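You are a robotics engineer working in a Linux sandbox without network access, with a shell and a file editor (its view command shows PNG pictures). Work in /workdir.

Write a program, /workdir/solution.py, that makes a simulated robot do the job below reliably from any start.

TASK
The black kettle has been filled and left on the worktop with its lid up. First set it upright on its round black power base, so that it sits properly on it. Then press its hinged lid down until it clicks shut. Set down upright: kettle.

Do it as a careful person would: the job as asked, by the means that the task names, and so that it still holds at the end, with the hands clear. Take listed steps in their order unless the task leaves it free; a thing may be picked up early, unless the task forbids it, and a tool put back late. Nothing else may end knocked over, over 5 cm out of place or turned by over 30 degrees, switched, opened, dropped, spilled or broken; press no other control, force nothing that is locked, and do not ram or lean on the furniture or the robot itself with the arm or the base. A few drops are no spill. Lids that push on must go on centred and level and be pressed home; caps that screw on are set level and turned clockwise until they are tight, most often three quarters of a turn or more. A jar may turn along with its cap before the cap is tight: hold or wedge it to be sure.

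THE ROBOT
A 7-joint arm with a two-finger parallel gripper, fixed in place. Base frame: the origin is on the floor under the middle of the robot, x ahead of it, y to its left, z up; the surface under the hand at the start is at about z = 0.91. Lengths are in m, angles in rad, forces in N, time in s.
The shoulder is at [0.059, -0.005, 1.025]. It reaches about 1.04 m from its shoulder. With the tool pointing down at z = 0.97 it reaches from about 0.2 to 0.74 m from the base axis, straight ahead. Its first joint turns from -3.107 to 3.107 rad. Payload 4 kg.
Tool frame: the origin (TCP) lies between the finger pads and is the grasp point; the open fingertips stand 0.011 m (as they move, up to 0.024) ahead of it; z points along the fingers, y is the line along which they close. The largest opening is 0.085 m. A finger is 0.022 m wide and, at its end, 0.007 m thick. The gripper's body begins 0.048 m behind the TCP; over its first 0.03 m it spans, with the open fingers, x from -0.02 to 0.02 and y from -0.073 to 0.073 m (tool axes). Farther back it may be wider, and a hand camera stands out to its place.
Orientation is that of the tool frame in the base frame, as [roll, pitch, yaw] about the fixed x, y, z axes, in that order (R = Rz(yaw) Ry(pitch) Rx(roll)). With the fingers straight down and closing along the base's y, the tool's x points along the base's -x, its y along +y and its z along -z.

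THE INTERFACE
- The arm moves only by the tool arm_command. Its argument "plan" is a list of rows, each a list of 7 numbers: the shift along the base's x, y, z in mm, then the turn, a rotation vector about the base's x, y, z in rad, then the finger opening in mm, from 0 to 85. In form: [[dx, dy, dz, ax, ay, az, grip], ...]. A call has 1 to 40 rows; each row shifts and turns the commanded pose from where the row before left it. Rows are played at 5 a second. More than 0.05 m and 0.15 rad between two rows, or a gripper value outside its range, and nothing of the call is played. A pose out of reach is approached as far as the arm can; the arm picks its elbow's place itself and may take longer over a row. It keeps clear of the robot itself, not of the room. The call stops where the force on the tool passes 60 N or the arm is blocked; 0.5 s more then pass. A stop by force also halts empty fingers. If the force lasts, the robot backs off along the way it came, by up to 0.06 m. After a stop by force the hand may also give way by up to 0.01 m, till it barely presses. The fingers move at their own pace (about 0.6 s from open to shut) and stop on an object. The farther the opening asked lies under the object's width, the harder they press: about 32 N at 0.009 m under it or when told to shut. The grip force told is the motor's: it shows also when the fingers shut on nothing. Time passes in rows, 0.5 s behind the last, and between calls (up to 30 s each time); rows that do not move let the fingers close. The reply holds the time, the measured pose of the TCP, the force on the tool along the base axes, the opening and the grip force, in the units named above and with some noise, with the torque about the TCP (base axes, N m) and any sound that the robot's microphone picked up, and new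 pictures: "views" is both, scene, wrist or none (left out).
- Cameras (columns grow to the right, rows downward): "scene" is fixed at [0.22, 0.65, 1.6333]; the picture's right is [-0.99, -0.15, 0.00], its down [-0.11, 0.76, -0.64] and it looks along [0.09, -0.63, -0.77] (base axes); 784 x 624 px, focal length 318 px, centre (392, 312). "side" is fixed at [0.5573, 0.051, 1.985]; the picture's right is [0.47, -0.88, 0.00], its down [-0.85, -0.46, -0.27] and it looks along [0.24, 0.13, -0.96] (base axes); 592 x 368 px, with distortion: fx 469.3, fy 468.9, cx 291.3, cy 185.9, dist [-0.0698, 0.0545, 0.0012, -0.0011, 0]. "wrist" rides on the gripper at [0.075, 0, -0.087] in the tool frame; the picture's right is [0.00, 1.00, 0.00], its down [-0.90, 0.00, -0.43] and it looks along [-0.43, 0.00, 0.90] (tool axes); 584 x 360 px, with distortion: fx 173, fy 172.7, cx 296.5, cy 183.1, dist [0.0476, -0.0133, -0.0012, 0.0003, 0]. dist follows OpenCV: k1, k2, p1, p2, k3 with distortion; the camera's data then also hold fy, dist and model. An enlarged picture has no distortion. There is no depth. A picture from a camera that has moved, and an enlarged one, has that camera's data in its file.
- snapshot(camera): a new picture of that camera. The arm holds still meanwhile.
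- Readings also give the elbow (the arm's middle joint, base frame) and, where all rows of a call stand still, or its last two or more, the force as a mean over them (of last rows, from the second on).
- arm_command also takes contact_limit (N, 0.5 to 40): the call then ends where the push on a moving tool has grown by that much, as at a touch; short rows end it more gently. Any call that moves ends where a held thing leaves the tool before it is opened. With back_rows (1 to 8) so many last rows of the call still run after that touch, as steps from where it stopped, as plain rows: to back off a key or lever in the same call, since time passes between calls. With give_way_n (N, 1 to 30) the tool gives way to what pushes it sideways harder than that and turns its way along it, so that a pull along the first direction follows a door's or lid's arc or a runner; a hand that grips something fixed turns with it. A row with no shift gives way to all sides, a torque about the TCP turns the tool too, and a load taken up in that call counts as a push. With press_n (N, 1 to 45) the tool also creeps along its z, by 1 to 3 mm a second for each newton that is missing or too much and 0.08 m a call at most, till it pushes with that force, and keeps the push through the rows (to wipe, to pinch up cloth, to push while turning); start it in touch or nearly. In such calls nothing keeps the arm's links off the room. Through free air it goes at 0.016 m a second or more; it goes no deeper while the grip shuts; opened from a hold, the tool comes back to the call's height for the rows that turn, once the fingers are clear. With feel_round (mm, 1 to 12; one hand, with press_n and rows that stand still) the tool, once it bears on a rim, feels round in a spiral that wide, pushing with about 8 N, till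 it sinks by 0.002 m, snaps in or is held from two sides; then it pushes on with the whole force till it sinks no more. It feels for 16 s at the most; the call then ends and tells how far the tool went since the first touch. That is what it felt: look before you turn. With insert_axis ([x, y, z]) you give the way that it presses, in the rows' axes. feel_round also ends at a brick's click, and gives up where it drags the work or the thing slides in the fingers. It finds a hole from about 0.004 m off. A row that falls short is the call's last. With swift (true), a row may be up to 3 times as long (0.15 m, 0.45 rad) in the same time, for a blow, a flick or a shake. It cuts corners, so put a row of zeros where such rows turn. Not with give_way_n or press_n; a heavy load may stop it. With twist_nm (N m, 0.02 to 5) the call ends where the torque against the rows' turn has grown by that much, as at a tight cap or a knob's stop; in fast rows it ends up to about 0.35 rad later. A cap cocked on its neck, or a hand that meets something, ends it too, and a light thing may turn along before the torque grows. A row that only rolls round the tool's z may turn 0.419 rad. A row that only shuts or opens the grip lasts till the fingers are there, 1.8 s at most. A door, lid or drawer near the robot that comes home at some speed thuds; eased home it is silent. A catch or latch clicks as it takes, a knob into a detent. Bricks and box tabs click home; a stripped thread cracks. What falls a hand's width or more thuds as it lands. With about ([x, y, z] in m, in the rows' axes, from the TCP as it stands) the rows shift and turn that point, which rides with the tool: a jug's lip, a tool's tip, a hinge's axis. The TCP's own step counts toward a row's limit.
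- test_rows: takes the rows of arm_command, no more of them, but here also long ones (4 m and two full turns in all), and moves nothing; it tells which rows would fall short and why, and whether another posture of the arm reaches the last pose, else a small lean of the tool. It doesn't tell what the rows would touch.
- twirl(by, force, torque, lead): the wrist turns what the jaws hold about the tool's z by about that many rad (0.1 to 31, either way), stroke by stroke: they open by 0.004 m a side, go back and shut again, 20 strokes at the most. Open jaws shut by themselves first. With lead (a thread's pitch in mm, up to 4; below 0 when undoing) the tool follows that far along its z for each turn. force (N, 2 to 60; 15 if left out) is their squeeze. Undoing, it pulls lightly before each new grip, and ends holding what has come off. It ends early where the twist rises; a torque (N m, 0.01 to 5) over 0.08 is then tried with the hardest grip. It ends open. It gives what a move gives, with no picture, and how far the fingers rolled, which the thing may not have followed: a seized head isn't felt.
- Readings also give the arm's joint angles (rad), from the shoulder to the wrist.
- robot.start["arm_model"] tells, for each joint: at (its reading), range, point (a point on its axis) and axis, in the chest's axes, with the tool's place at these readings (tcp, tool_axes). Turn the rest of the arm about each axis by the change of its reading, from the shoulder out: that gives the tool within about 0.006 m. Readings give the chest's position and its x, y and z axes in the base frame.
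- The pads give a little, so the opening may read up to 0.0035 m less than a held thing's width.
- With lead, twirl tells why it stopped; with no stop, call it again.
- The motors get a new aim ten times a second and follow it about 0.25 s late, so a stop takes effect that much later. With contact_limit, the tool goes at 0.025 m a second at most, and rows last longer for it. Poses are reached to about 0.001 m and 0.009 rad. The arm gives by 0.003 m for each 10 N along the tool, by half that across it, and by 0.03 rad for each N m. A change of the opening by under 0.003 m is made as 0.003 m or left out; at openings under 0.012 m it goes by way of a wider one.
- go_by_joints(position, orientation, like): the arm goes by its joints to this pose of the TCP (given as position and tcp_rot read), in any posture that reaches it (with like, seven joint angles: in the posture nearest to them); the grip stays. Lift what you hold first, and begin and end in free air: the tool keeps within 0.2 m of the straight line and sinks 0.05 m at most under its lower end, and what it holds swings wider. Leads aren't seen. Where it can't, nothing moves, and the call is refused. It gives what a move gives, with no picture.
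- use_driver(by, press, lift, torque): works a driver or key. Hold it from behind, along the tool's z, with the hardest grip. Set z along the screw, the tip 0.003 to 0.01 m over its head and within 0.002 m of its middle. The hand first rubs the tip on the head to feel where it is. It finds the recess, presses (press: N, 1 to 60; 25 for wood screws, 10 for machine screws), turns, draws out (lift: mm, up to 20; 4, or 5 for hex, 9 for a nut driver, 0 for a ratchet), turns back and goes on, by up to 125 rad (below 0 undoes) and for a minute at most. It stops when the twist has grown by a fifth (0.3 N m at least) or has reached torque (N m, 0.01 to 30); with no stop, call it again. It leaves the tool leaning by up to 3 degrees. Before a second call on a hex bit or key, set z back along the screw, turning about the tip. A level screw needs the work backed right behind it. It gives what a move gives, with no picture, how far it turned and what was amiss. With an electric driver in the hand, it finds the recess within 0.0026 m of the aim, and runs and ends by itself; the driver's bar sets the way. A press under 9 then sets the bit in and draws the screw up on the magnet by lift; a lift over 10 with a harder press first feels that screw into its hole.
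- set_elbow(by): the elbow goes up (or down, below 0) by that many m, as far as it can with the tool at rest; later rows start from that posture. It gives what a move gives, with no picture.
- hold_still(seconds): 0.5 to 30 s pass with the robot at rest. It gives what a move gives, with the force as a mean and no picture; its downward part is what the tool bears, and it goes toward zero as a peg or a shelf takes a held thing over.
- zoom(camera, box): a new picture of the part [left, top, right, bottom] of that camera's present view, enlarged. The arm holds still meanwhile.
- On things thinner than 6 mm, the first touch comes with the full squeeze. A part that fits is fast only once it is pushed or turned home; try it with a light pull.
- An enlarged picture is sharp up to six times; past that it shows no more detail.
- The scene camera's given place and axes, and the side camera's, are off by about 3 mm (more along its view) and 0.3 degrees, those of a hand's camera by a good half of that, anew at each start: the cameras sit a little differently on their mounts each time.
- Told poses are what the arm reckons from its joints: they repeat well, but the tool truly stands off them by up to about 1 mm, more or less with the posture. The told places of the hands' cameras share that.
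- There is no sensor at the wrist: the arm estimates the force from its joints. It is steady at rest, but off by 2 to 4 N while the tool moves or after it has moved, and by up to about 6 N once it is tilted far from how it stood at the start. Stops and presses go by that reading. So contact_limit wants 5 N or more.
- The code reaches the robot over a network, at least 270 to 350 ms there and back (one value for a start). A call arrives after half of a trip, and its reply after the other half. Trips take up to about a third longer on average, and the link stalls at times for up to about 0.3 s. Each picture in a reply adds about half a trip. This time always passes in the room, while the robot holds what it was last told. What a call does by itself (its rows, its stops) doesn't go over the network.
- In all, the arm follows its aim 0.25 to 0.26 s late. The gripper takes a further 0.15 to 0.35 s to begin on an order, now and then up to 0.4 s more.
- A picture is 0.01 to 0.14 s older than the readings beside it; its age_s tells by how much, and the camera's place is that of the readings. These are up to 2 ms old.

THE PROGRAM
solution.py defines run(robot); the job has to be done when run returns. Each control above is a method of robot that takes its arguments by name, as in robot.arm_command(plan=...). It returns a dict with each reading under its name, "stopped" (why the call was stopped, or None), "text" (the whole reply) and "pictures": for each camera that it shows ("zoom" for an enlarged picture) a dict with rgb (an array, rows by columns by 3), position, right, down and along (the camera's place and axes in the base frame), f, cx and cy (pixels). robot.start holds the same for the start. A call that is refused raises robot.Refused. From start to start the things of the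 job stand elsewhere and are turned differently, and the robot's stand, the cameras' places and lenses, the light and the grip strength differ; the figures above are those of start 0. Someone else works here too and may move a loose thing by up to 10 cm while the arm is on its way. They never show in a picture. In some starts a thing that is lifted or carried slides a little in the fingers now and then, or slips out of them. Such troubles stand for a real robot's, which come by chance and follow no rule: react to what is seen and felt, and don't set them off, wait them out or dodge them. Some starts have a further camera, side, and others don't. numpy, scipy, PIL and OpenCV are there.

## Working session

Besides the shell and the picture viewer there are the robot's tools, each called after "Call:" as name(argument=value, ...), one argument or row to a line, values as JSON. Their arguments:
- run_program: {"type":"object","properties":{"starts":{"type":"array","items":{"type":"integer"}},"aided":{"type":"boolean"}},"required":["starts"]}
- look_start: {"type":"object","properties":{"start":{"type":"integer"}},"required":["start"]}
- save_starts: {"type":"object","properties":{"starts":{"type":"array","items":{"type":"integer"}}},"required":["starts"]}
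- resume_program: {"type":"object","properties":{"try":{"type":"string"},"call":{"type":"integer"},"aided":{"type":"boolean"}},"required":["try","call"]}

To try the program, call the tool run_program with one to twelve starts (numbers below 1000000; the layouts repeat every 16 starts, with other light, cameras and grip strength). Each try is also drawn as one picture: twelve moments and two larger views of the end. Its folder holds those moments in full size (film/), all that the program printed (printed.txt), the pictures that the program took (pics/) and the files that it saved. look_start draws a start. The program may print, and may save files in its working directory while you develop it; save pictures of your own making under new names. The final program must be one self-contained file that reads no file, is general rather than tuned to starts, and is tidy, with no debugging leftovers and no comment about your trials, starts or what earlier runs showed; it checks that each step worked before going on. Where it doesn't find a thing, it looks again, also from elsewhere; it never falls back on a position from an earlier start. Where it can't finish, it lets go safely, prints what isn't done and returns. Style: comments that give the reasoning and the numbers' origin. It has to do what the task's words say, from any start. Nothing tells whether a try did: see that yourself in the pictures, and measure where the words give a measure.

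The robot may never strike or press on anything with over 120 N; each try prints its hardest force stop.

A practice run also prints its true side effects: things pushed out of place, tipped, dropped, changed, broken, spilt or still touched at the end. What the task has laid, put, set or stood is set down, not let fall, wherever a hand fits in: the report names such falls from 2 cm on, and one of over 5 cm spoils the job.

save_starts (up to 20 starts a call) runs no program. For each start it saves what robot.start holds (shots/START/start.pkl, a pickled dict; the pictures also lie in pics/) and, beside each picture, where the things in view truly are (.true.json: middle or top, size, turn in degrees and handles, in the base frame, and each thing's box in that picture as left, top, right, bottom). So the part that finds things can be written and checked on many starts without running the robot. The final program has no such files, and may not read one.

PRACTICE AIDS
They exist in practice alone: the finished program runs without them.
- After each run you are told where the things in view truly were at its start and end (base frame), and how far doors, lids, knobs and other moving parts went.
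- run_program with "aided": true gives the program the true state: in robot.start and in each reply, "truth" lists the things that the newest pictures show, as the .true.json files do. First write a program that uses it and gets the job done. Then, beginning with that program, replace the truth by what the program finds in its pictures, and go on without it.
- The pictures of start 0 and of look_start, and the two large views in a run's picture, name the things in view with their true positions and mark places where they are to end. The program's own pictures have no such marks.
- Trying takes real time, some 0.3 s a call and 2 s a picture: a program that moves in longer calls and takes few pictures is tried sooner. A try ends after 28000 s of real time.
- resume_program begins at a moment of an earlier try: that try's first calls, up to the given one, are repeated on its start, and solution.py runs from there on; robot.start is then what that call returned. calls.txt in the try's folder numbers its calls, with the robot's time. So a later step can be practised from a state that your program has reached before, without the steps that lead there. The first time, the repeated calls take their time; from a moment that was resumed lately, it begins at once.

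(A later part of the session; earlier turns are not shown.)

```bash
cd /workdir && cat src/c_view.py src/d_find.py
```

```text
def hand_parts(gap):
    g = 1000 * gap
    tip = 24.5 - 13.5 * (g / 85) ** 2.6
    parts = []
    for side in (-1, 1):
        pad = np.vstack([box((-11, 11), (g / 2, g / 2 + 7), [tip]),
                         box((-11, 11), (g / 2, g / 2 + 13), (tip - 7, tip - 38))])
        link = np.vstack([box((-w, w), [y], [z]) for w, y, z in (
            (19, g / 2, tip - 40), (13, g / 2 + 13, tip - 36), (13, g / 2 + 29, tip - 48),
            (13, 62 + g / 12, -60 - 0.3 * g), (13, 40, -95), (19, 6, -80))])
        parts += [pad * [1, side, 1], link * [1, side, 1]]
    parts += [np.vstack([box((-20, 20), (-20, 20), [-48]), box((-30, 30), (-42, 42), (-80, -105))]),
              box((-54, -30), (-22, 22), (-122, -82)),
              np.vstack([box((64, 97), (-13, 13), (-112, -82)), box([30], (-8, 8), (-126, -114))]),
              box((30, 76), (-46, 46), (-170, -135)),
              np.vstack([ring(42, -100, 12), ring(42, -260, 12)])]
    return [p / 1000 for p in parts]


class View:
    def __init__(self, picture, mount_error, robot_parts):
        self.eye = np.array(picture['position'], float)
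        self.axes = np.array([picture['right'], picture['down'], picture['along']], float)
        self.f = picture['f']
        self.centre = np.array([picture['cx'], picture['cy']], float) - 0.5
        self.mount_error = mount_error
        rgb = np.ascontiguousarray(picture['rgb'])
        if 'dist' in picture:
            (cx, cy), f = self.centre, self.f
            lens = np.array([[f, 0, cx], [0, picture.get('fy', f), cy], [0, 0, 1]])
            rgb = cv2.undistort(rgb, lens, np.array(picture['dist'], float), None,
                                np.array([[f, 0, cx], [0, f, cy], [0, 0, 1]]))
        self.rgb = rgb
        hidden = ndimage.binary_opening(rgb.max(2) == 0, np.ones((3, 3))).astype(np.uint8) if 'dist' in picture else np.zeros(rgb.shape[:2], np.uint8)
        for part in robot_parts:
            if self.depth(part).max() > 0.01:
                cv2.fillConvexPoly(hidden, cv2.convexHull(self.project(part).astype(np.int32)), 1)
        hidden = cv2.dilate(hidden, np.ones((5, 5), np.uint8))
        self.log = np.log(cv2.GaussianBlur(rgb.astype(np.float32), (0, 0), 0.9) + 10)
        self.log[hidden > 0] = np.nan
        self.tone = self.log @ np.float32([1.5, 0.0, -0.5])

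    def depth(self, points):
        return (points - self.eye) @ self.axes[2]

    def project(self, points):
        local = (points - self.eye) @ self.axes.T
        return self.centre + self.f * local[..., :2] / np.maximum(local[..., 2:], 0.005)

    def sample(self, pixels, image=None):
        image = self.tone if image is None else image
        flat = pixels.reshape(-1, 2)
        values = ndimage.map_coordinates(image, flat.T[::-1], order=1, cval=np.nan)
        return values.reshape(pixels.shape[:-1])


class Thing:
    def __init__(self, parts, foot, axes):
        self.parts, self.foot, self.axes = parts, np.array(foot, float), axes
        self.pivot = np.zeros(3)
        self.support = 0.0

    def placed(self):
        return [p @ self.axes.T + self.foot for p in self.parts]

    @property
    def yaw(self):
        return bearing(self.axes[:, 0])

    @property
    def tilt(self):
        return np.arccos(min(1.0, self.axes[2, 2]))

    def pose(self, local):
        return self.foot + self.axes @ local[0], self.axes @ local[1]


def outline(view, things, spacing=0.005):
    hulls, found = [], []
    for index, thing in enumerate(things):
        for part in thing.placed():
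            if view.depth(part).min() < 0.01:
                part = part[view.depth(part) > 0.01]
                if len(part) < 4:
                    continue
            pixels = view.project(part)
            a = cv2.convexHull(pixels.astype(np.float32), returnPoints=False)[:, 0]
            b = np.roll(a, -1)
            normal = unit((pixels[b] - pixels[a]) @ [[0, -1], [1, 0]] + 1e-9)
            hulls.append((normal, (normal * pixels[a]).sum(1)))
            length = np.linalg.norm(pixels[b] - pixels[a], axis=1) * view.depth(part[a]) / view.f
            run = np.r_[0, np.cumsum(length)]
            at = np.arange(spacing / 2, run[-1], spacing)
            edge = np.searchsorted(run, at) - 1
            share = ((at - run[edge]) / length[edge])[:, None]
            found.append(np.column_stack([part[a[edge]] * (1 - share) + part[b[edge]] * share,
                                          normal[edge], np.full(len(edge), index)]))
    if not found:
        return np.zeros((0, 3)), np.zeros((0, 2)), np.zeros(0, int)
    found = np.vstack(found)
    points, normals = found[:, :3], found[:, 3:5]
    outside = view.project(points) + normals * (0.002 * view.f / view.depth(points))[:, None]
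    keep = np.isfinite(view.sample(outside))
    for normal, offset in hulls:
        keep &= (outside @ normal.T - offset).max(1) > 0
    return points[keep], normals[keep], found[keep, 5].astype(int)


def find_edges(view, points, normals, reach):
    scale = view.f / view.depth(points)
    steps = np.linspace(-reach, reach, 25)
    half = np.maximum(1.0, scale * max(0.0008, reach / 10))[:, None, None] * normals[:, None]
    along = (0.0015 * scale)[:, None, None] * (normals @ [[0, 1], [-1, 0]])[:, None]
    line = view.project(points)[:, None] + (scale[:, None] * steps)[..., None] * normals[:, None]
    rise = sum(view.sample(line + half + k * along) - view.sample(line - half + k * along) for k in (-1, 0, 1)) / 3
    rise = np.nan_to_num(np.maximum(rise, -0.4 * rise))
    peak = (rise[:, 1:-1] >= rise[:, :-2]) & (rise[:, 1:-1] > rise[:, 2:])
    best = 1 + (peak * rise[:, 1:-1] * np.exp(-(steps[1:-1] / reach) ** 2)).argmax(1)
    before, at, after = (rise[np.arange(len(best)), best + k] for k in (-1, 0, 1))
    offset = steps[best] + (steps[1] - steps[0]) * np.clip(0.5 * (after - before) / (2 * at - before - after + 1e-6), -0.5, 0.5)
    return offset, peak.any(1) * np.clip((at - 0.04) / 0.2, 0, 1)


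def fit(things, slack, views, others=(), reaches=(0.012, 0.012, 0.008, 0.006, 0.004, 0.003, 0.003)):
    n = 6 * len(things)
    sigma = np.r_[np.ravel(slack), np.repeat([v.mount_error for v in views], 2)]
    moved = np.zeros(len(sigma))
    centres = [v.centre for v in views]
    for reach in reaches:
        rows, errors, strengths, owners, heights = [np.zeros((0, len(sigma)))], [[]], [[]], [[]], [[]]
        for k, view in enumerate(views):
            view.centre = centres[k] + view.f * moved[n + 2 * k:n + 2 * k + 2]
            points, normals, owner = outline(view, [*things, *others])
            points, normals, owner = (a[owner < len(things)] for a in (points, normals, owner))
            if len(points):
                offset, strength = find_edges(view, points, normals, reach)
                depth = view.depth(points)
                slope = ((view.project(points) - view.centre) * normals).sum(1) / view.f
                outward = np.column_stack([normals, -slope]) @ view.axes
                row = np.zeros((len(points), len(sigma)))
                for i, thing in enumerate(things):
                    row[:, 6 * i:6 * i + 6] = (owner == i)[:, None] * np.hstack([outward, np.cross(points - thing.foot - thing.axes @ thing.pivot, outward)])
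                row[:, n + 2 * k:n + 2 * k + 2] = normals * depth[:, None]
                rows.append(row), errors.append(offset), strengths.append(strength), owners.append(owner), heights.append(points[:, 2])
            view.centre = centres[k]
        rows, errors, strengths, owners, heights = map(np.concatenate, (rows, errors, strengths, owners, heights))
        step = np.zeros(len(sigma))
        for width in (reach, reach / 2, reach / 3, reach / 3):
            weight = strengths / (1 + ((errors - rows @ step) / width) ** 2) ** 2 / 0.003 ** 2
            information = (rows.T * weight) @ rows + np.diag(sigma ** -2.0)
            step = np.linalg.solve(information, (rows.T * weight) @ errors - moved / sigma ** 2)
        moved += step
        for i, thing in enumerate(things):
            pivot = thing.foot + thing.axes @ thing.pivot + step[6 * i:6 * i + 3]
            thing.axes = turn(step[6 * i + 3:6 * i + 6]) @ thing.axes
            thing.foot = pivot - thing.axes @ thing.pivot
    agree = strengths * np.exp(-((errors - rows @ step) / 0.0015) ** 2)
    doubt = np.sqrt(np.diag(np.linalg.inv(information)))
    for i, thing in enumerate(things):
        thing.support = agree[owners == i].sum() / ((owners == i).sum() + 10)
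        top = (owners == i) & (heights > thing.foot[2] + 0.235)
        thing.top_support = agree[top].sum() / (top.sum() + 3)
        thing.seen = (owners == i).sum()
        thing.doubt = doubt[6 * i:6 * i + 6]
    return moved[n:].reshape(-1, 2)


STANDING = (0.05, 0.05, 1e-4, 1e-4, 1e-4, 0.5)
LYING = (0.05, 0.05, 1e-4, 1e-4, 1e-4, 1e-4)
LOOSE = (0.02, 0.02, 0.005, 0.05, 0.05, 0.2)


def kettle_at(foot, yaw, lid, base=None):
    away = 1.0 if base is None else apart(foot, base.foot)
    height, axes = 0.0, turn(yaw * UP)
    if away < 0.09:
        height = SEAT if away < 0.011 else RIM
    elif away < 0.166:
        tilt = np.arctan2(RIM, away - 0.01)
        height, axes = 0.078 * np.sin(tilt), turn(tilt * level(bearing(foot - base.foot) + np.pi / 2)) @ axes
    return Thing(kettle_parts(lid), np.r_[foot[:2], TOP + height], axes)


def contrast(view, inside, outside):
    rise = view.sample(view.project(outside)) - view.sample(view.project(inside))
    return np.nan_to_num(np.clip(rise, -0.3, 0.4)) * (view.depth(inside) > 0.02)


def plane(middle, half):
    span = np.arange(-half, half + 0.005, 0.01)
    return middle + np.stack(np.meshgrid(span, span, [0.0], indexing='ij'), -1)[:, :, 0]


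def likely_places(views, profile, grid, count):
    angle, radius, height = np.array(profile, float).T
    score = 0
    for view in views:
        places = grid[..., None, :]
        outward = level(bearing(view.eye - places) + deg(angle))
        edge = places + radius[:, None] * outward + height[:, None] * UP
        sight = unit(view.eye - edge)
        across = 0.011 * unit(outward - sight * (outward * sight).sum(-1, keepdims=True))
        score = score + contrast(view, edge - across, edge + across).mean(-1)
    peaks = np.argwhere(score == ndimage.maximum_filter(score, 7))
    return grid[tuple(peaks[np.argsort(-score[tuple(peaks.T)])[:count]].T)]


def search_base(views, grid, others=()):
    profile = [(a, 0.09, 0.023 * (abs(a) > 90)) for a in range(-180, 180, 15)]
    found = [Thing(base_parts(), place, np.eye(3)) for place in likely_places(views, profile, grid, 5)]
    for base in found:
        fit([base], [LYING], views, others)
    return max(found, key=lambda base: base.support)


def best_match(views, candidates, shifts):
    tried = []
    for thing in candidates:
        score = np.zeros(len(shifts))
        for view in views:
            points, normals, _ = outline(view, [thing], 0.01)
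            moved, across = points + shifts[:, None], 0.006 * normals @ view.axes[:2]
            score += contrast(view, moved - across, moved + across).sum(1) / (len(points) + 10)
        thing.foot = thing.foot + shifts[score.argmax()]
        tried.append((score.max(), thing))
    return max(tried, key=lambda pair: pair[0])[1]


def search_kettle(views, grid, lid, base=None):
    profile = [(a, 0.079 - 0.1 * z, z) for a in (-90, 90) for z in np.linspace(0.02, 0.18, 7)]
    profile += [(a, 0.078, 0) for a in range(-60, 61, 20)] + [(a, 0.06, 0.196) for a in range(120, 241, 30)]
    shifts = box(*[np.linspace(-0.02, 0.02, 9)] * 2, [0])
    if base is not None:
        grid = grid + RIM * UP * (apart(grid, base.foot) < 0.13)[..., None]
    found = []
    for place in likely_places(views, profile, grid, 3):
        kettle = best_match(views, [kettle_at(place, yaw, lid, base) for yaw in deg(np.arange(0, 360, 10))], shifts)
        fit([kettle], [STANDING if kettle.foot[2] == TOP else LOOSE], views)
        found.append(kettle)
    return max(found, key=lambda kettle: kettle.support)


def cord_on_seat(views, base):
    grid = base.foot + 0.001 * np.stack(np.meshgrid(*[np.arange(-70, 71)] * 2, [SEAT * 1000], indexing='ij'), -1)[:, :, 0]
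    inside = np.linalg.norm((grid - base.foot)[..., :2], axis=-1) < 0.06
    found = []
    for view in views:
        edges = ndimage.gaussian_gradient_magnitude(view.sample(view.project(grid), view.log[..., 1]), 1.2)
        found.append((grid - base.foot)[inside & (edges > 0.04)][:, :2])
    return found


class Worktop:
    def __init__(self, views, base, kettle):
        grid = plane(base.foot, 0.6)
        self.corner = grid[0, 0]
        away = np.linalg.norm(grid - base.foot, axis=-1)
        votes = np.zeros(away.shape)
        for view in views:
            pixels = view.project(grid)
            red, green, blue = (view.sample(pixels, view.log[..., k]) for k in range(3))
            covered = np.zeros(view.tone.shape, np.uint8)
            for part in kettle.placed():
                cv2.fillConvexPoly(covered, cv2.convexHull(view.project(part).astype(np.int32)), 1)
            seen = np.isfinite(red) & (view.depth(grid) > 0.05) & (view.sample(pixels, covered.astype(np.float32)) == 0)
            look = np.stack([red, red - green, green - blue], -1)
            usual = look[seen & (away > 0.1) & (away < 0.25)]
            if len(usual) > 200:
                for k in (0, 1):
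                    usual = usual[usual[:, k] >= np.median(usual[:, k])]
                off = look - np.median(usual, 0)
                votes += seen * np.where((off[..., 0] > -0.55) & (off[..., 2] - off[..., 1] < 0.13), 1, -1)
        free = (votes > 0) | (away < 0.1) | (np.linalg.norm((grid - kettle.foot)[..., :2], axis=-1) < 0.14)
        free = ndimage.median_filter(free, 5)
        self.room = 0.01 * (ndimage.distance_transform_edt(free) - ndimage.distance_transform_edt(~free))

    def clearance(self, points):
        cells = (points - self.corner)[..., :2] / 0.01
        return ndimage.map_coordinates(self.room, np.moveaxis(cells, -1, 0), order=1, mode='nearest')
```

```bash
cd /workdir && cat src/e_arm.py; cat dev/hook.py dev/build.sh dev/show.sh dev/x2.py dev/x3.py dev/h.py
```

```text
def aim(azimuth, pitch, roll=0.0):
    forward = level(azimuth) * np.cos(pitch) - UP * np.sin(pitch)
    across = level(azimuth - np.pi / 2)
    return np.column_stack([np.cross(across, forward), across, forward]) @ turn(roll * UP)


class Arm:
    def __init__(self, robot):
        self.robot, self.reading, self.grip, self.clicked = robot, robot.start, 85, False
        model = robot.start['arm_model']
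        shoulder, elbow, wrist = np.array(model['point'])[[1, 3, 5]]
        self.shoulder = shoulder + robot.start['chest position']
        self.upper, self.fore, self.hand = map(np.linalg.norm, (elbow - shoulder, wrist - elbow, model['tcp'] - wrist))
        self.cameras = {name: View(robot.start['pictures'][name], 0, []) for name in ('wrist', 'scene')}
        self.eye = (self.cameras['wrist'].eye - self.tcp) @ self.axes
        self.eye_axes = self.cameras['wrist'].axes @ self.axes

    @property
    def tcp(self):
        return np.array(self.reading['position'])

    @property
    def axes(self):
        return Rotation.from_euler('xyz', self.reading['tcp_rot']).as_matrix()

    @property
    def force(self):
        return np.array(self.reading['force'])

    def call(self, control, **arguments):
        reply = getattr(self.robot, control)(**arguments)
        self.reading = {**self.reading, **reply}
        self.clicked |= any(line.startswith('heard') and 'click' in line for line in reply['text'].splitlines())
        return reply

    def posture(self, tcp, axes):
        reach = tcp - self.hand * axes[:, 2] - self.shoulder
        length = np.linalg.norm(reach)
        if not 0.262 < length < self.upper + self.fore - 0.008:
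            return None
        elbow = np.arccos((length ** 2 - self.upper ** 2 - self.fore ** 2) / (2 * self.upper * self.fore))
        lean = np.arccos(reach[2] / length) - np.arcsin(self.fore * np.sin(elbow) / length)
        rest = turn([0, -lean - elbow, 0]) @ turn(-bearing(reach) * UP) @ axes @ turn(np.pi * UP)
        wrists = [(np.arctan2(-s * rest[1, 2], s * rest[0, 2]), s * np.arccos(np.clip(rest[2, 2], -1, 1)),
                   np.arctan2(-s * rest[2, 1], -s * rest[2, 0])) for s in (1, -1)]
        wrist = min(wrists, key=lambda w: w[0] ** 2 + w[2] ** 2)
        return np.r_[bearing(reach), lean, 0, elbow, wrist] if abs(wrist[1]) < 1.8 else None

    def reaches(self, poses):
        return all(self.posture(*pose) is not None for pose in poses)

    def move(self, *poses, speed=0.15, grip=None, rest=1, **guard):
        self.grip = self.grip if grip is None else grip
        rows, (tcp, axes) = [], (self.tcp, self.axes)
        for next_tcp, next_axes in poses:
            shift, spin = next_tcp - tcp, turn_between(axes, next_axes)
            count = int(max(np.linalg.norm(shift), np.linalg.norm(spin) / 4) / (speed / 5)) + 1
            rows += [[*(1000 * shift / count).tolist(), *(spin / count).tolist(), self.grip]] * count
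            tcp, axes = next_tcp, next_axes
        rows += [[0, 0, 0, 0, 0, 0, self.grip]] * rest
        return not any(self.call('arm_command', plan=rows[i:i + 40], **guard)['stopped'] for i in range(0, len(rows), 40))

    def shift(self, by, **how):
        return self.move((self.tcp + by, self.axes), **how)

        self.move(grip=opening, rest=6)

    def swing(self, tcp, axes):
        like = self.posture(tcp, axes)
        if like is None:
            return False
        stops = [(tcp, axes, like)]
        if abs(like - self.reading['joint angles'])[[2, 4]].max() > 1.4:
            heading = bearing(self.tcp + tcp)
            straight = 0.5 * level(heading) + 1.28 * UP, aim(heading, deg(13))
            stops.insert(0, (*straight, self.posture(*straight) * [1, 1, 0, 1, 0, 0, 0]))
        for position, orientation, joints in stops:
            if self.call('go_by_joints', position=position.tolist(), like=joints.tolist(),
                         orientation=Rotation.from_matrix(orientation).as_euler('xyz').tolist())['stopped']:
                return False
        return np.linalg.norm(self.tcp - tcp) < 0.02

    def view(self, camera, around=None, radius=0.0):
        lens = self.cameras[camera]
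        if camera == 'wrist':
            lens.eye, lens.axes = self.tcp + self.axes @ self.eye, self.eye_axes @ self.axes.T
        if around is None:
            picture = self.call('snapshot', camera=camera)['pictures'][camera]
        else:
            size = lens.rgb.shape[1::-1]
            pixels = lens.project(around + radius * BALL)
            low, high = np.clip(pixels.min(0), 0, size), np.clip(pixels.max(0), 0, size)
            if (high - low).min() < 20:
                return []
            picture = self.call('zoom', camera=camera, box=[int(x) for x in (*low, *high)])['pictures']['zoom']
        parts = [part @ self.axes.T + self.tcp for part in hand_parts(self.reading['finger_gap'])]
        if camera == 'wrist':
            return [View(picture, 0.005, parts[:5])]
        joints = [self.tcp - self.hand * self.axes[:, 2], np.array(self.reading['elbow']), self.shoulder]
        parts += [np.vstack([a + 0.065 * BALL, b + 0.065 * BALL]) for a, b in zip(joints, joints[1:])]
        return [View(picture, 0.007, parts)]

    def views(self, around=None, radius=0.0):
        return self.view('wrist', around, radius) + self.view('scene', around, radius)


# ---- development only ----
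import pickle as _pk
np.set_printoptions(precision=1, suppress=True, linewidth=200)
_T = {}
_call, _view = Arm.call, Arm.view
_SAVED = []
def _fk(m, q, chest):
    R = np.eye(3); t = np.zeros(3); P = []
    for i in range(7):
        p = np.array(m['point'][i]) + chest; P.append(R @ p + t)
        r = turn(unit(np.array(m['axis'][i])) * (q[i] - m['at'][i])); t = t + R @ (p - r @ p); R = R @ r
    return R @ (np.array(m['tcp']) + chest) + t, R @ np.array(m['tool_axes']).T, P
def _c(self, control, **kw):
    q0 = np.array(self.reading['joint angles'])
    r = _call(self, control, **kw)
    if control == 'go_by_joints':
        q1 = np.array(r['joint angles']); pts = []
        for s in np.linspace(0, 1, 15):
            p, R, P = _fk(self.robot.start['arm_model'], q0 + s * (q1 - q0), np.array(self.robot.start['chest position']))
            pts += [np.vstack(hand_parts(0.085)) @ R.T + p]
        pts = np.vstack(pts); far = apart(pts, 0) > 0.42
        print('   swing', q0, q1, 'far top %.2f low %.2f' % (pts[far, 2].max(), pts[:, 2].min()))
    for t in r.get('truth') or []: _T.setdefault(t['name'], {}).update(t)
    if r.get('stopped'): print('   STOP', r['stopped'][:90])
    for l in r['text'].splitlines():
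        if l.startswith('heard'): print('   ', l, r.get('time'))
    if control in ('zoom', 'snapshot'):
        _SAVED.append(dict(cam=kw['camera'], pic=r['pictures'].get('zoom') or r['pictures'][kw['camera']], p=self.tcp, R=self.axes, gap=self.reading['finger_gap'], elbow=self.reading['elbow'], time=self.reading['time'], truth=_pk.loads(_pk.dumps(_T))))
    return r
Arm.call = _c
def _true_kettle():
    k = _T['kettle']; l = _T['kettle lid']; c = np.array(k['centre'])
    R = Rotation.align_vectors([np.array(k['handles'][0]) - c, np.array(l['pivot']) - c, np.array(l['axis']) * 0.1], [[0.094, 0, 0.015], [0.030, 0, 0.101], [0, 0.1, 0]])[0].as_matrix()
    return c - R @ [0.0315, 0, 0.098], R
def _lean(R):
    y = bearing(R[:, 0]); return np.degrees([R[:, 2] @ level(y), R[:, 2] @ level(y + np.pi / 2)])
def _log(self, tag, *a):
    arm = self.arm; k, b = self.kettle, self.base; r = arm.reading
    s = '%5.1f %-9s %s' % (r['time'], tag, ' '.join(str(np.round(np.array(x) * 1.0, 2).tolist()) for x in a))
    if not a:
        s += 'K %s y%.0f ln%s s%.2f B s%.2f k-b%s' % ((k.foot * 1000).round().astype(int), np.degrees(k.yaw), _lean(k.axes), k.support, b.support, ((k.foot - b.foot) * 1000).round().astype(int))
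        if 'kettle' in _T and 'kettle base' in _T:
            c, R = _true_kettle(); B = np.r_[_T['kettle base']['top'][:2], TOP]
            s += ' | eK%s ey%.1f eB%s T k-b%s ln%s by%.0f lid%.0f' % (((k.foot - c) * 1000).round().astype(int), np.degrees(wrap(k.yaw - bearing(R[:, 0]))), ((b.foot - B)[:2] * 1000).round().astype(int), ((c - B) * 1000).round().astype(int), _lean(R), _T['kettle base']['yaw'], _T['kettle lid']['now'])
        s += ' | F%s g%.1f/%.0f' % (np.round(r['force']).astype(int), r['finger_gap'] * 1000, r['grip_force'])
        if tag in ('ready', 'over', 'swivelled', 'pushed'): s += ' q%s' % np.array(r['joint angles'])
    if _SAVED: _SAVED[-1].setdefault('tag', tag)
    print(s)
Job.log = _log
_run = run
def run(robot):
    try: _run(robot)
    finally: _pk.dump(_SAVED, open('data.pkl', 'wb'))
cd /workdir; cat src/[a-f]_*.py dev/hook.py $1 > solution.py; python3 -c "import solution"
# usage: show.sh RUN [pattern]
for d in /workdir/runs/$1_*; do echo "== $d"; sed -E 's/ k-b\[[^]]*\] \|/ |/; s/  +/ /g; s/\[ /[/g' $d/printed.txt | grep -E "${2:-.}"; done
_plan = Job.plan_route
def _pr(self):
    stops = _plan(self); b = self.base.foot
    if len(self.cord) > 300:
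        U, V = level(deg(45)), level(deg(-45))
        off = 0.025; y = deg(135 if _T['kettle base']['yaw'] > 56 else 105)
        return [upright(b + CARRY + off * U - 0.19 * V, y), upright(b + CARRY + off * U - 0.09 * V, y), upright(b + CARRY + off * U - 0.03 * V, y), upright(b + CARRY + off * U, y), upright(b + CARRY, min(y, deg(120)))]
    return stops
Job.plan_route = _pr
def run(robot):
    def show(tag, r):
        print(tag, np.round(np.array(r['position']) * 1000), np.degrees(r['tcp_rot']), np.round(r['force']), np.round(r['joint angles'], 2).tolist(), np.round(r['elbow'], 2).tolist(), (r.get('stopped') or '')[:50])
    g = 39
    mv = lambda x, y, z, n=4: robot.arm_command(plan=[[x / n, y / n, z / n, 0, 0, 0, g]] * n + [[0, 0, 0, 0, 0, 0, g]] * 3)
    show('start', mv(0, 0, 0))
    for i in range(3):
        r = robot.set_elbow(by=-0.035); show('elbow', r)
    print(r['text'])
    show('up 20', mv(0, 0, 20))
    show('in', mv(70, -70, 0, 10))
    show('in', mv(40, -40, 0, 10))
    for i in range(4):
        show('out 15', mv(15, 0, 0))
        show('up 5', mv(0, 0, 5))
    show('back', mv(-60, 0, 0, 10))
import sys,pickle,glob,time,json,copy
sys.path.insert(0,'/workdir/dev')
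for f in ('src/a_geom.py','src/b_shapes.py','src/c_view.py','src/d_find.py','src/e_arm.py','src/f_job.py'): exec(open('/workdir/'+f).read())
from mos import mosaic
from kin import Kin
np.set_printoptions(precision=3,suppress=True,linewidth=200)
def data(s): return pickle.load(open(glob.glob(f'/workdir/runs/01[34]_start{s}/data.pkl')[0],'rb'))
def mkview(pic,cam,p,R,gap,q=None,K=None):
    parts=[x@R.T+p for x in hand_parts(gap)]
    if cam=='wrist': parts=parts[:5]
    elif K is not None:
        P=K.fk(q)[2]; ch=[p-0.26*R[:,2],P[5],P[3],P[1]]
        parts+=[np.vstack([a+0.065*BALL,b+0.065*BALL]) for a,b in zip(ch,ch[1:])]
    return View(pic,0.005 if cam=='wrist' else 0.007,parts)
def kin_of(s): return Kin(pickle.load(open(f'/workdir/shots/{s}/start.pkl','rb'))['arm_model'])
def dview(d,K): return mkview(d['pic'],d['cam'],d['p'],d['R'],d.get('gap',0.085),d['q'],K)
def tk(T):
    k=T['kettle']; a=deg(k['yaw']); c=np.array(k['centre'])-0.0315*level(a); c[2]=k['centre'][2]-0.098
    return Thing(kettle_parts(deg(T['kettle lid']['now'])),c,turn(a*UP))
def tb(T): return Thing(base_parts(),np.r_[T['kettle base']['top'][:2],0.91],np.eye(3))
def draw(v,things,shift=(0,0),up=1):
    c=v.centre; v.centre=c+v.f*np.array(shift); im=v.rgb[:,:,::-1].copy(); im[np.isnan(v.tone)]//=2
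    if up!=1: im=cv2.resize(im,None,fx=up,fy=up,interpolation=cv2.INTER_CUBIC)
    P,N,o=outline(v,things,0.004)
    for u in v.project(P): cv2.circle(im,tuple(int(x) for x in np.round(((u+.5)*up-.5)*16)),14,(0,255,0),-1,cv2.LINE_AA,4)
    v.centre=c; return im

def load(run): return pickle.load(open(glob.glob(f'/workdir/runs/{run}*/data.pkl')[0],'rb'))
SHOULDER=np.array([0.059,-0.005,1.025])
def vw(d):
    parts=[x@d['R'].T+d['p'] for x in hand_parts(d['gap'])]
    if d['cam']=='wrist': return View(d['pic'],0.005,parts[:5])
    J=[d['p']-0.31*d['R'][:,2],np.array(d['elbow']),SHOULDER]
    return View(d['pic'],0.007,parts+[np.vstack([a+0.065*BALL,b+0.065*BALL]) for a,b in zip(J,J[1:])])
def tk6(T):
    k=T['kettle']; l=T['kettle lid']; c=np.array(k['centre'])
    R=Rotation.align_vectors([np.array(k['handles'][0])-c,np.array(l['pivot'])-c,np.array(l['axis'])*0.1],[[0.094,0,0.015],[0.030,0,0.101],[0,0.1,0]])[0].as_matrix()
    return Thing(kettle_parts(deg(l['now'])),c-R@[0.0315,0,0.098],R)
```

```bash
cd /workdir && cat src/f_job.py
```

```text
HIGH = 1.28
CARRY = (RIM + 0.01) * UP
GRIP_POINT = np.array([0.1255, 0, 0.10])
LIFT = (GRIP_POINT + 0.003 * aim(deg(-90), deg(30))[:, 2], aim(deg(-90), deg(30), deg(-35)))
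LIFT_ENTRY = (LIFT[0], aim(deg(-90), deg(30), deg(-15)))
HELD = (0.003, 0.003, 0.008, 0.04, 0.04, 0.15)


class Unfinished(Exception):
    pass


def backed(pose, by=0.09):
    return pose[0] - by * level(bearing(pose[1][:, 2])), pose[1]


def upright(foot, yaw):
    return Thing([], foot, turn(yaw * UP))


def leg(start, end, step=0.03):
    spin = ((end.yaw - bearing(end.foot)) % (2 * np.pi) - (start.yaw - bearing(start.foot)) % (2 * np.pi)
            + bearing(end.foot) - bearing(start.foot))
    count = int(max(apart(start.foot, end.foot), 0.15 * abs(spin)) / step) + 1
    return [upright(np.r_[(start.foot + s * (end.foot - start.foot))[:2], end.foot[2]], start.yaw + s * spin)
            for s in np.arange(1, count + 1) / count]


class Job:
    def __init__(self, robot):
        self.arm = Arm(robot)
        self.kettle = self.base = self.worktop = self.hold = self.cord_side = None
        self.lid = LID_UP

    def log(self, *a):
        pass

    def overhead(self, tcp, axes):
        outward = level(bearing(tcp))
        askew = wrap(bearing(axes[:, 2]) - bearing(tcp))
        options = [(abs(radius - apart(tcp, 0)) + 0.15 * abs(share * askew), radius, share)
                   for radius in np.arange(0.38, 0.621, 0.02) for share in (0, 0.15, 0.3, 0.5)]
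        for _, radius, share in sorted(options):
            pose = radius * outward + HIGH * UP, turn(-share * askew * UP) @ axes
            if self.arm.reaches([pose]):
                return pose
        raise Unfinished('the arm cannot get above the kettle')

    def rise(self):
        arm = self.arm
        if arm.tcp[2] < HIGH - 0.02 and not arm.move(self.overhead(arm.tcp, arm.axes)):
            raise Unfinished('the way up is blocked')

    def overlook(self, target, aside=0.0):
        arm = self.arm
        self.rise()
        distance = np.linalg.norm(target[:2])
        tcp = max(0.42, distance - 0.3) * level(bearing(target) + aside) + HIGH * UP
        sight = target - tcp - 0.1 * UP
        pitch = np.clip(np.arctan2(-sight[2], np.linalg.norm(sight[:2]) + 0.05) - deg(15), deg(25), deg(50))
        if not arm.swing(tcp, aim(bearing(sight), pitch)):
            raise Unfinished('the arm cannot get to where it would look from')

    def survey(self):
        arm = self.arm
        arm.shift(-0.07 * level(bearing(arm.tcp)) + (HIGH - arm.tcp[2]) * UP)
        grid = plane(np.array([0.3, 0, TOP]), 0.9)
        views = []
        for direction in deg([-10, -55, 35, -100, 80]):
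            self.overlook(0.75 * level(direction) + TOP * UP)
            views = views[:-1] + arm.views()
            self.kettle, self.base = search_kettle(views, grid, self.lid), search_base(views, grid)
            self.log('survey')
            if min(self.kettle.support, self.base.support) > 0.25:
                return
        raise Unfinished('the kettle or its base is nowhere in sight')

    def find_kettle(self):
        for aside in (0, 0.35, -0.35):
            middle = self.kettle.foot + 0.13 * UP
            self.overlook(middle, aside)
            views = self.arm.views(middle, 0.3)
            for lid in (LID_UP, 0.0):
                kettle = search_kettle(views, plane(np.r_[middle[:2], TOP], 0.15), lid, self.base)
                self.log('find', lid, kettle.support, kettle.top_support)
                if kettle.top_support > 0.2:
                    break
            if kettle.support > 0.35:
                self.kettle, self.lid = kettle, lid
                self.log('kettle')
                return
        raise Unfinished('the kettle cannot be made out')

    def find_base(self):
        for aside in (0, -0.3, 0.3):
            self.overlook(self.base.foot, aside)
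            wide = self.arm.views()
            base = search_base(wide, plane(self.base.foot, 0.15), [self.kettle])
            views = self.arm.views(base.foot, 0.14)
            fit([base], [LYING], views, [self.kettle])
            if base.support > 0.3:
                self.base = base
                self.worktop = Worktop(wide + wide[:1], base, self.kettle)
                self.cord = cord_on_seat(views[:1], base)[0]
                self.log('cord', len(self.cord), self.cord.mean(0) * 1000 if len(self.cord) else 0)
                self.log('base')
                return
        raise Unfinished('the base cannot be made out')

    def liftable(self, kettle):
        grasp = kettle.pose(LIFT)
        return self.arm.reaches([grasp, backed(grasp)])

    def approach(self, grasp, opening):
        arm, kettle = self.arm, self.kettle
        ready = backed(kettle.pose(grasp))
        self.rise()
        above = self.overhead(*ready)
        if not arm.swing(*above):
            raise Unfinished('the arm cannot get above the handle')
        if not arm.move(ready, grip=opening):
            arm.move(above)
            return False
        before = kettle.foot
        fit([kettle], [STANDING if kettle.tilt < 0.001 else LOOSE], arm.views(kettle.foot + 0.13 * UP, 0.2))
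        self.log('ready')
        if kettle.support > 0.3 and apart(before, kettle.foot) < 0.015:
            if arm.move(backed(kettle.pose(grasp), 0.05), rest=0) and arm.move(kettle.pose(grasp), contact_limit=8):
                return True
            arm.move(ready)
        else:
            kettle.foot = before
        arm.move(above)
        return False

    def withdraw(self):
        arm = self.arm
        arm.move(backed((arm.tcp, arm.axes)), speed=0.06)
        self.rise()

    def plan_swivel(self):
        kettle = self.kettle
        pivot = kettle.foot - 0.02 * level(kettle.yaw)
        start = (kettle.yaw - bearing(kettle.foot)) % (2 * np.pi)

        def swung(angle):
            return upright(pivot + 0.02 * level(kettle.yaw + angle), kettle.yaw + angle)

        angles = np.arange(0, 2 * np.pi, deg(5)) - start
        margin = ndimage.distance_transform_edt([self.liftable(swung(a)) for a in angles])
        if not margin.any():
            raise Unfinished('the kettle stands out of reach')
        goal = min(angles[margin >= min(5, margin.max())], key=abs)
        steps = np.linspace(0, goal, int(abs(goal) / deg(8)) + 2)
        best = (np.inf, None, None)
        for side in deg(np.arange(-90, 101, 10)):
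            for pitch in deg([25, 40, 50]):
                axes = aim(np.pi + side, pitch)
                grasp, poses, last = (GRIP_POINT - 0.006 * axes[:, 2], axes), [], None
                for angle in steps:
                    pose = swung(angle).pose(grasp)
                    joints = self.arm.posture(*pose)
                    if joints is None or not self.arm.reaches([backed(pose)]) or last is not None and abs(joints - last).max() > 0.6:
                        break
                    poses.append(pose)
                    last = joints
                if len(poses) > 1:
                    askew = max(abs(wrap(bearing(p[1][:, 2]) - bearing(kettle.foot))) for p in poses)
                    cost = 3 * abs(goal - steps[len(poses) - 1]) + askew + 2 * max(0, abs(side) - deg(70)) + abs(pitch - deg(40))
                    best = min(best, (cost, grasp, [swung(a) for a in steps[1:len(poses)]]), key=lambda plan: plan[0])
        if best[1] is None:
            raise Unfinished('the handle points where the arm cannot reach it')
        return best[1:]

    def swivel(self):
        arm, kettle = self.arm, self.kettle
        grasp, way = self.plan_swivel()
        self.log('swivel', np.degrees(wrap(way[-1].yaw - kettle.yaw)), np.degrees(wrap(bearing(grasp[1][:, 2]) - np.pi)), np.degrees(np.arcsin(-grasp[1][2, 2])))
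        planned = kettle.foot
        if not self.approach(grasp, 42):
            return
        arm.set_grip(0)
        if 0.017 < arm.reading['finger_gap'] < 0.028:
            arm.move(*[(tcp + kettle.foot - planned, axes) for tcp, axes in (k.pose(grasp) for k in way)], speed=0.1)
            kettle.foot, kettle.axes = way[-1].foot, way[-1].axes
        self.log('swivelled')
        arm.set_grip(42)
        self.withdraw()

    def plan_route(self):
        kettle, base = self.kettle, self.base
        rim = np.vstack([ring(0.078, 0, 16), 0.125 * level(deg([-60.0])), [(0.137, 0, 0), (0.16, -0.02, 0), (0.18, 0.06, 0), (0.16, 0.12, 0)]])
        best = (np.inf, None)
        for entry in bearing(base.foot) + np.pi + deg(np.arange(-80, 41, 5)):
            for yaw in bearing(base.foot) + deg(np.arange(80, 151, 5)):
                stops = [upright(base.foot + CARRY + out * level(entry), yaw) for out in (0.19, 0)]
                way = leg(kettle, stops[0]) + leg(*stops)
                if self.liftable(way[-1]):
                    room = self.worktop.clearance(np.array([k.foot + rim @ k.axes.T for k in way if apart(k.foot, base.foot) < 0.3]))
                    cost = (np.clip(0.04 - room, 0, 0.08) ** 2).sum(1).mean() + 1e-3 * (yaw - bearing(base.foot) - deg(115)) ** 2
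                    best = min(best, (cost, stops), key=lambda plan: plan[0])
        if best[1] is None:
            raise Unfinished('the base stands out of reach')
        return best[1]

    def follow(self):
        kettle, arm = self.kettle, self.arm
        kettle.axes = arm.axes @ self.hold[1].T
        kettle.foot = arm.tcp - kettle.axes @ self.hold[0]

    def check_hold(self):
        kettle, base, arm = self.kettle, self.base, self.arm
        self.follow()
        if self.tare - arm.force[2] < 6 or arm.reading['finger_gap'] < 0.03:
            self.log('lost')
            return False
        reach = 0.2 + apart(kettle.foot, base.foot) / 3
        views = arm.view('wrist', kettle.foot, 1.0) + arm.view('scene', (kettle.foot + base.foot) / 2 + 0.12 * UP, reach)
        swings = [turn(angle * UP) for angle in deg(np.arange(-39, 40, 3))]
        bar = kettle.pose((GRIP_POINT, np.eye(3)))[0]
        match = best_match(views, [Thing(kettle.parts, bar + swing @ (kettle.foot - bar), swing @ kettle.axes) for swing in swings],
                           box([0], [0], np.arange(-0.024, 0.001, 0.003)))
        self.log('match', np.degrees(wrap(match.yaw - kettle.yaw)), 1000 * (match.foot[2] - kettle.foot[2]))
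        kettle.foot, kettle.axes, kettle.pivot = match.foot, match.axes, self.hold[0]
        fit([kettle, base], [HELD, (0.008, 0.008, *LYING[2:])], views)
        kettle.pivot = np.zeros(3)
        self.hold = (arm.tcp - kettle.foot) @ kettle.axes, kettle.axes.T @ arm.axes
        self.log('hold')
        return kettle.support > 0.2

    def carry(self, goal, speed):
        way = leg(self.kettle, goal)
        for hop in np.array_split(way, -(-len(way) // 4)):
            levelled = upright(np.r_[self.kettle.foot[:2], goal.foot[2]], self.kettle.yaw)
            self.arm.move(*[k.pose(self.hold) for k in (levelled, *hop)], speed=speed, rest=3)
            if not self.check_hold():
                return False
        return True

    def place(self):
        arm, kettle, base = self.arm, self.kettle, self.base
        stops = self.plan_route()
        self.log('route', *[np.r_[(k.foot - base.foot)[:2] * 1000, np.degrees(k.yaw)].astype(int) for k in stops])
        if not self.approach(LIFT_ENTRY, 47):
            return
        arm.move(kettle.pose(LIFT), grip=49, rest=3, speed=0.1)
        self.tare = arm.force[2]
        arm.set_grip(39)
        self.hold = LIFT
        arm.shift((TOP + CARRY[2] + 0.002 - kettle.foot[2]) * UP, speed=0.02, rest=3)
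        planned = base.foot
        if self.check_hold() and all(self.carry(upright(k.foot + base.foot - planned, k.yaw), 0.06) for k in stops):
            for _ in range(4):
                if apart(kettle.foot, base.foot) < 0.002 and kettle.tilt < deg(1):
                    break
                if not self.carry(upright(base.foot + CARRY - 0.003 * UP, kettle.yaw), 0.03):
                    break
        self.put_down()

    def put_down(self):
        arm = self.arm
        arm.shift(-0.05 * UP, speed=0.01, contact_limit=9)
        self.follow()
        self.log('down')
        self.hold = None
        arm.set_grip(49)
        arm.move((arm.tcp, arm.axes @ LIFT[1].T @ LIFT_ENTRY[1]), speed=0.1, grip=47)
        self.withdraw()

    def seated(self):
        kettle, base = self.kettle, self.base
        self.overlook(kettle.foot + 0.12 * UP)
        views = self.arm.views(kettle.foot + 0.13 * UP, 0.21)
        fit([kettle, base], [LOOSE, LYING], views)
        self.log('seated?')
        self.log('top', kettle.top_support)
        return apart(kettle.foot, base.foot) < 0.01 and kettle.tilt < deg(1.5)

    def shut_lid(self):
        arm, kettle = self.arm, self.kettle
        arm.clicked = False
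        axes = aim(deg(-90), deg(20))

        def behind_lid(angle, off):
            tip = HINGE + turn([0, angle, 0]) @ (-0.08, 0.025, off)
            return kettle.pose((tip - 0.024 * axes[:, 2], axes))

        start = behind_lid(LID_UP, 0.045)
        arm.move(backed(start, 0.12), grip=0)
        arm.move(start, speed=0.1)
        arm.move(*[behind_lid(deg(a), 0.022) for a in (82, 70, 60, 50, 40, 30)], speed=0.03, contact_limit=10)
        self.log('pushed')
        axes = aim(deg(-90), deg(25))
        knob = kettle.pose((np.array([-0.013, -0.002, 0.228]) - 0.024 * axes[:, 2] + 0.011 * axes[:, 0], axes))
        arm.move((knob[0] + 0.015 * UP, knob[1]), speed=0.05, rest=3)
        rest = arm.force[2]
        arm.shift(-0.03 * UP, speed=0.01, contact_limit=6)
        depth = 0.0
        while not arm.clicked and arm.force[2] - rest < 46 and arm.tcp[2] > knob[0][2] - 0.02:
            self.log('press', (arm.tcp[2] - knob[0][2]) * 1000, arm.force[2] - rest)
            arm.shift(-0.003 * UP, speed=0.01, rest=2)
            depth += 0.003
        self.log('pressed', arm.clicked, (arm.tcp[2] - knob[0][2]) * 1000, arm.force[2] - rest)
        arm.shift((depth + 0.03) * UP, speed=0.05)
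        arm.move(backed((arm.tcp, arm.axes), 0.2))


def run(robot):
    job = Job(robot)
    try:
        job.survey()
        for attempt in range(6):
            job.find_kettle()
            if not job.liftable(job.kettle):
                job.swivel()
                continue
            job.find_base()
            job.place()
            if job.seated():
                break
            return
        else:
            return
        job.shut_lid()
        job.kettle.parts = kettle_parts(0.0)
        job.seated()
    except (Unfinished, robot.Refused) as why:
        print('Not done:', why)
```

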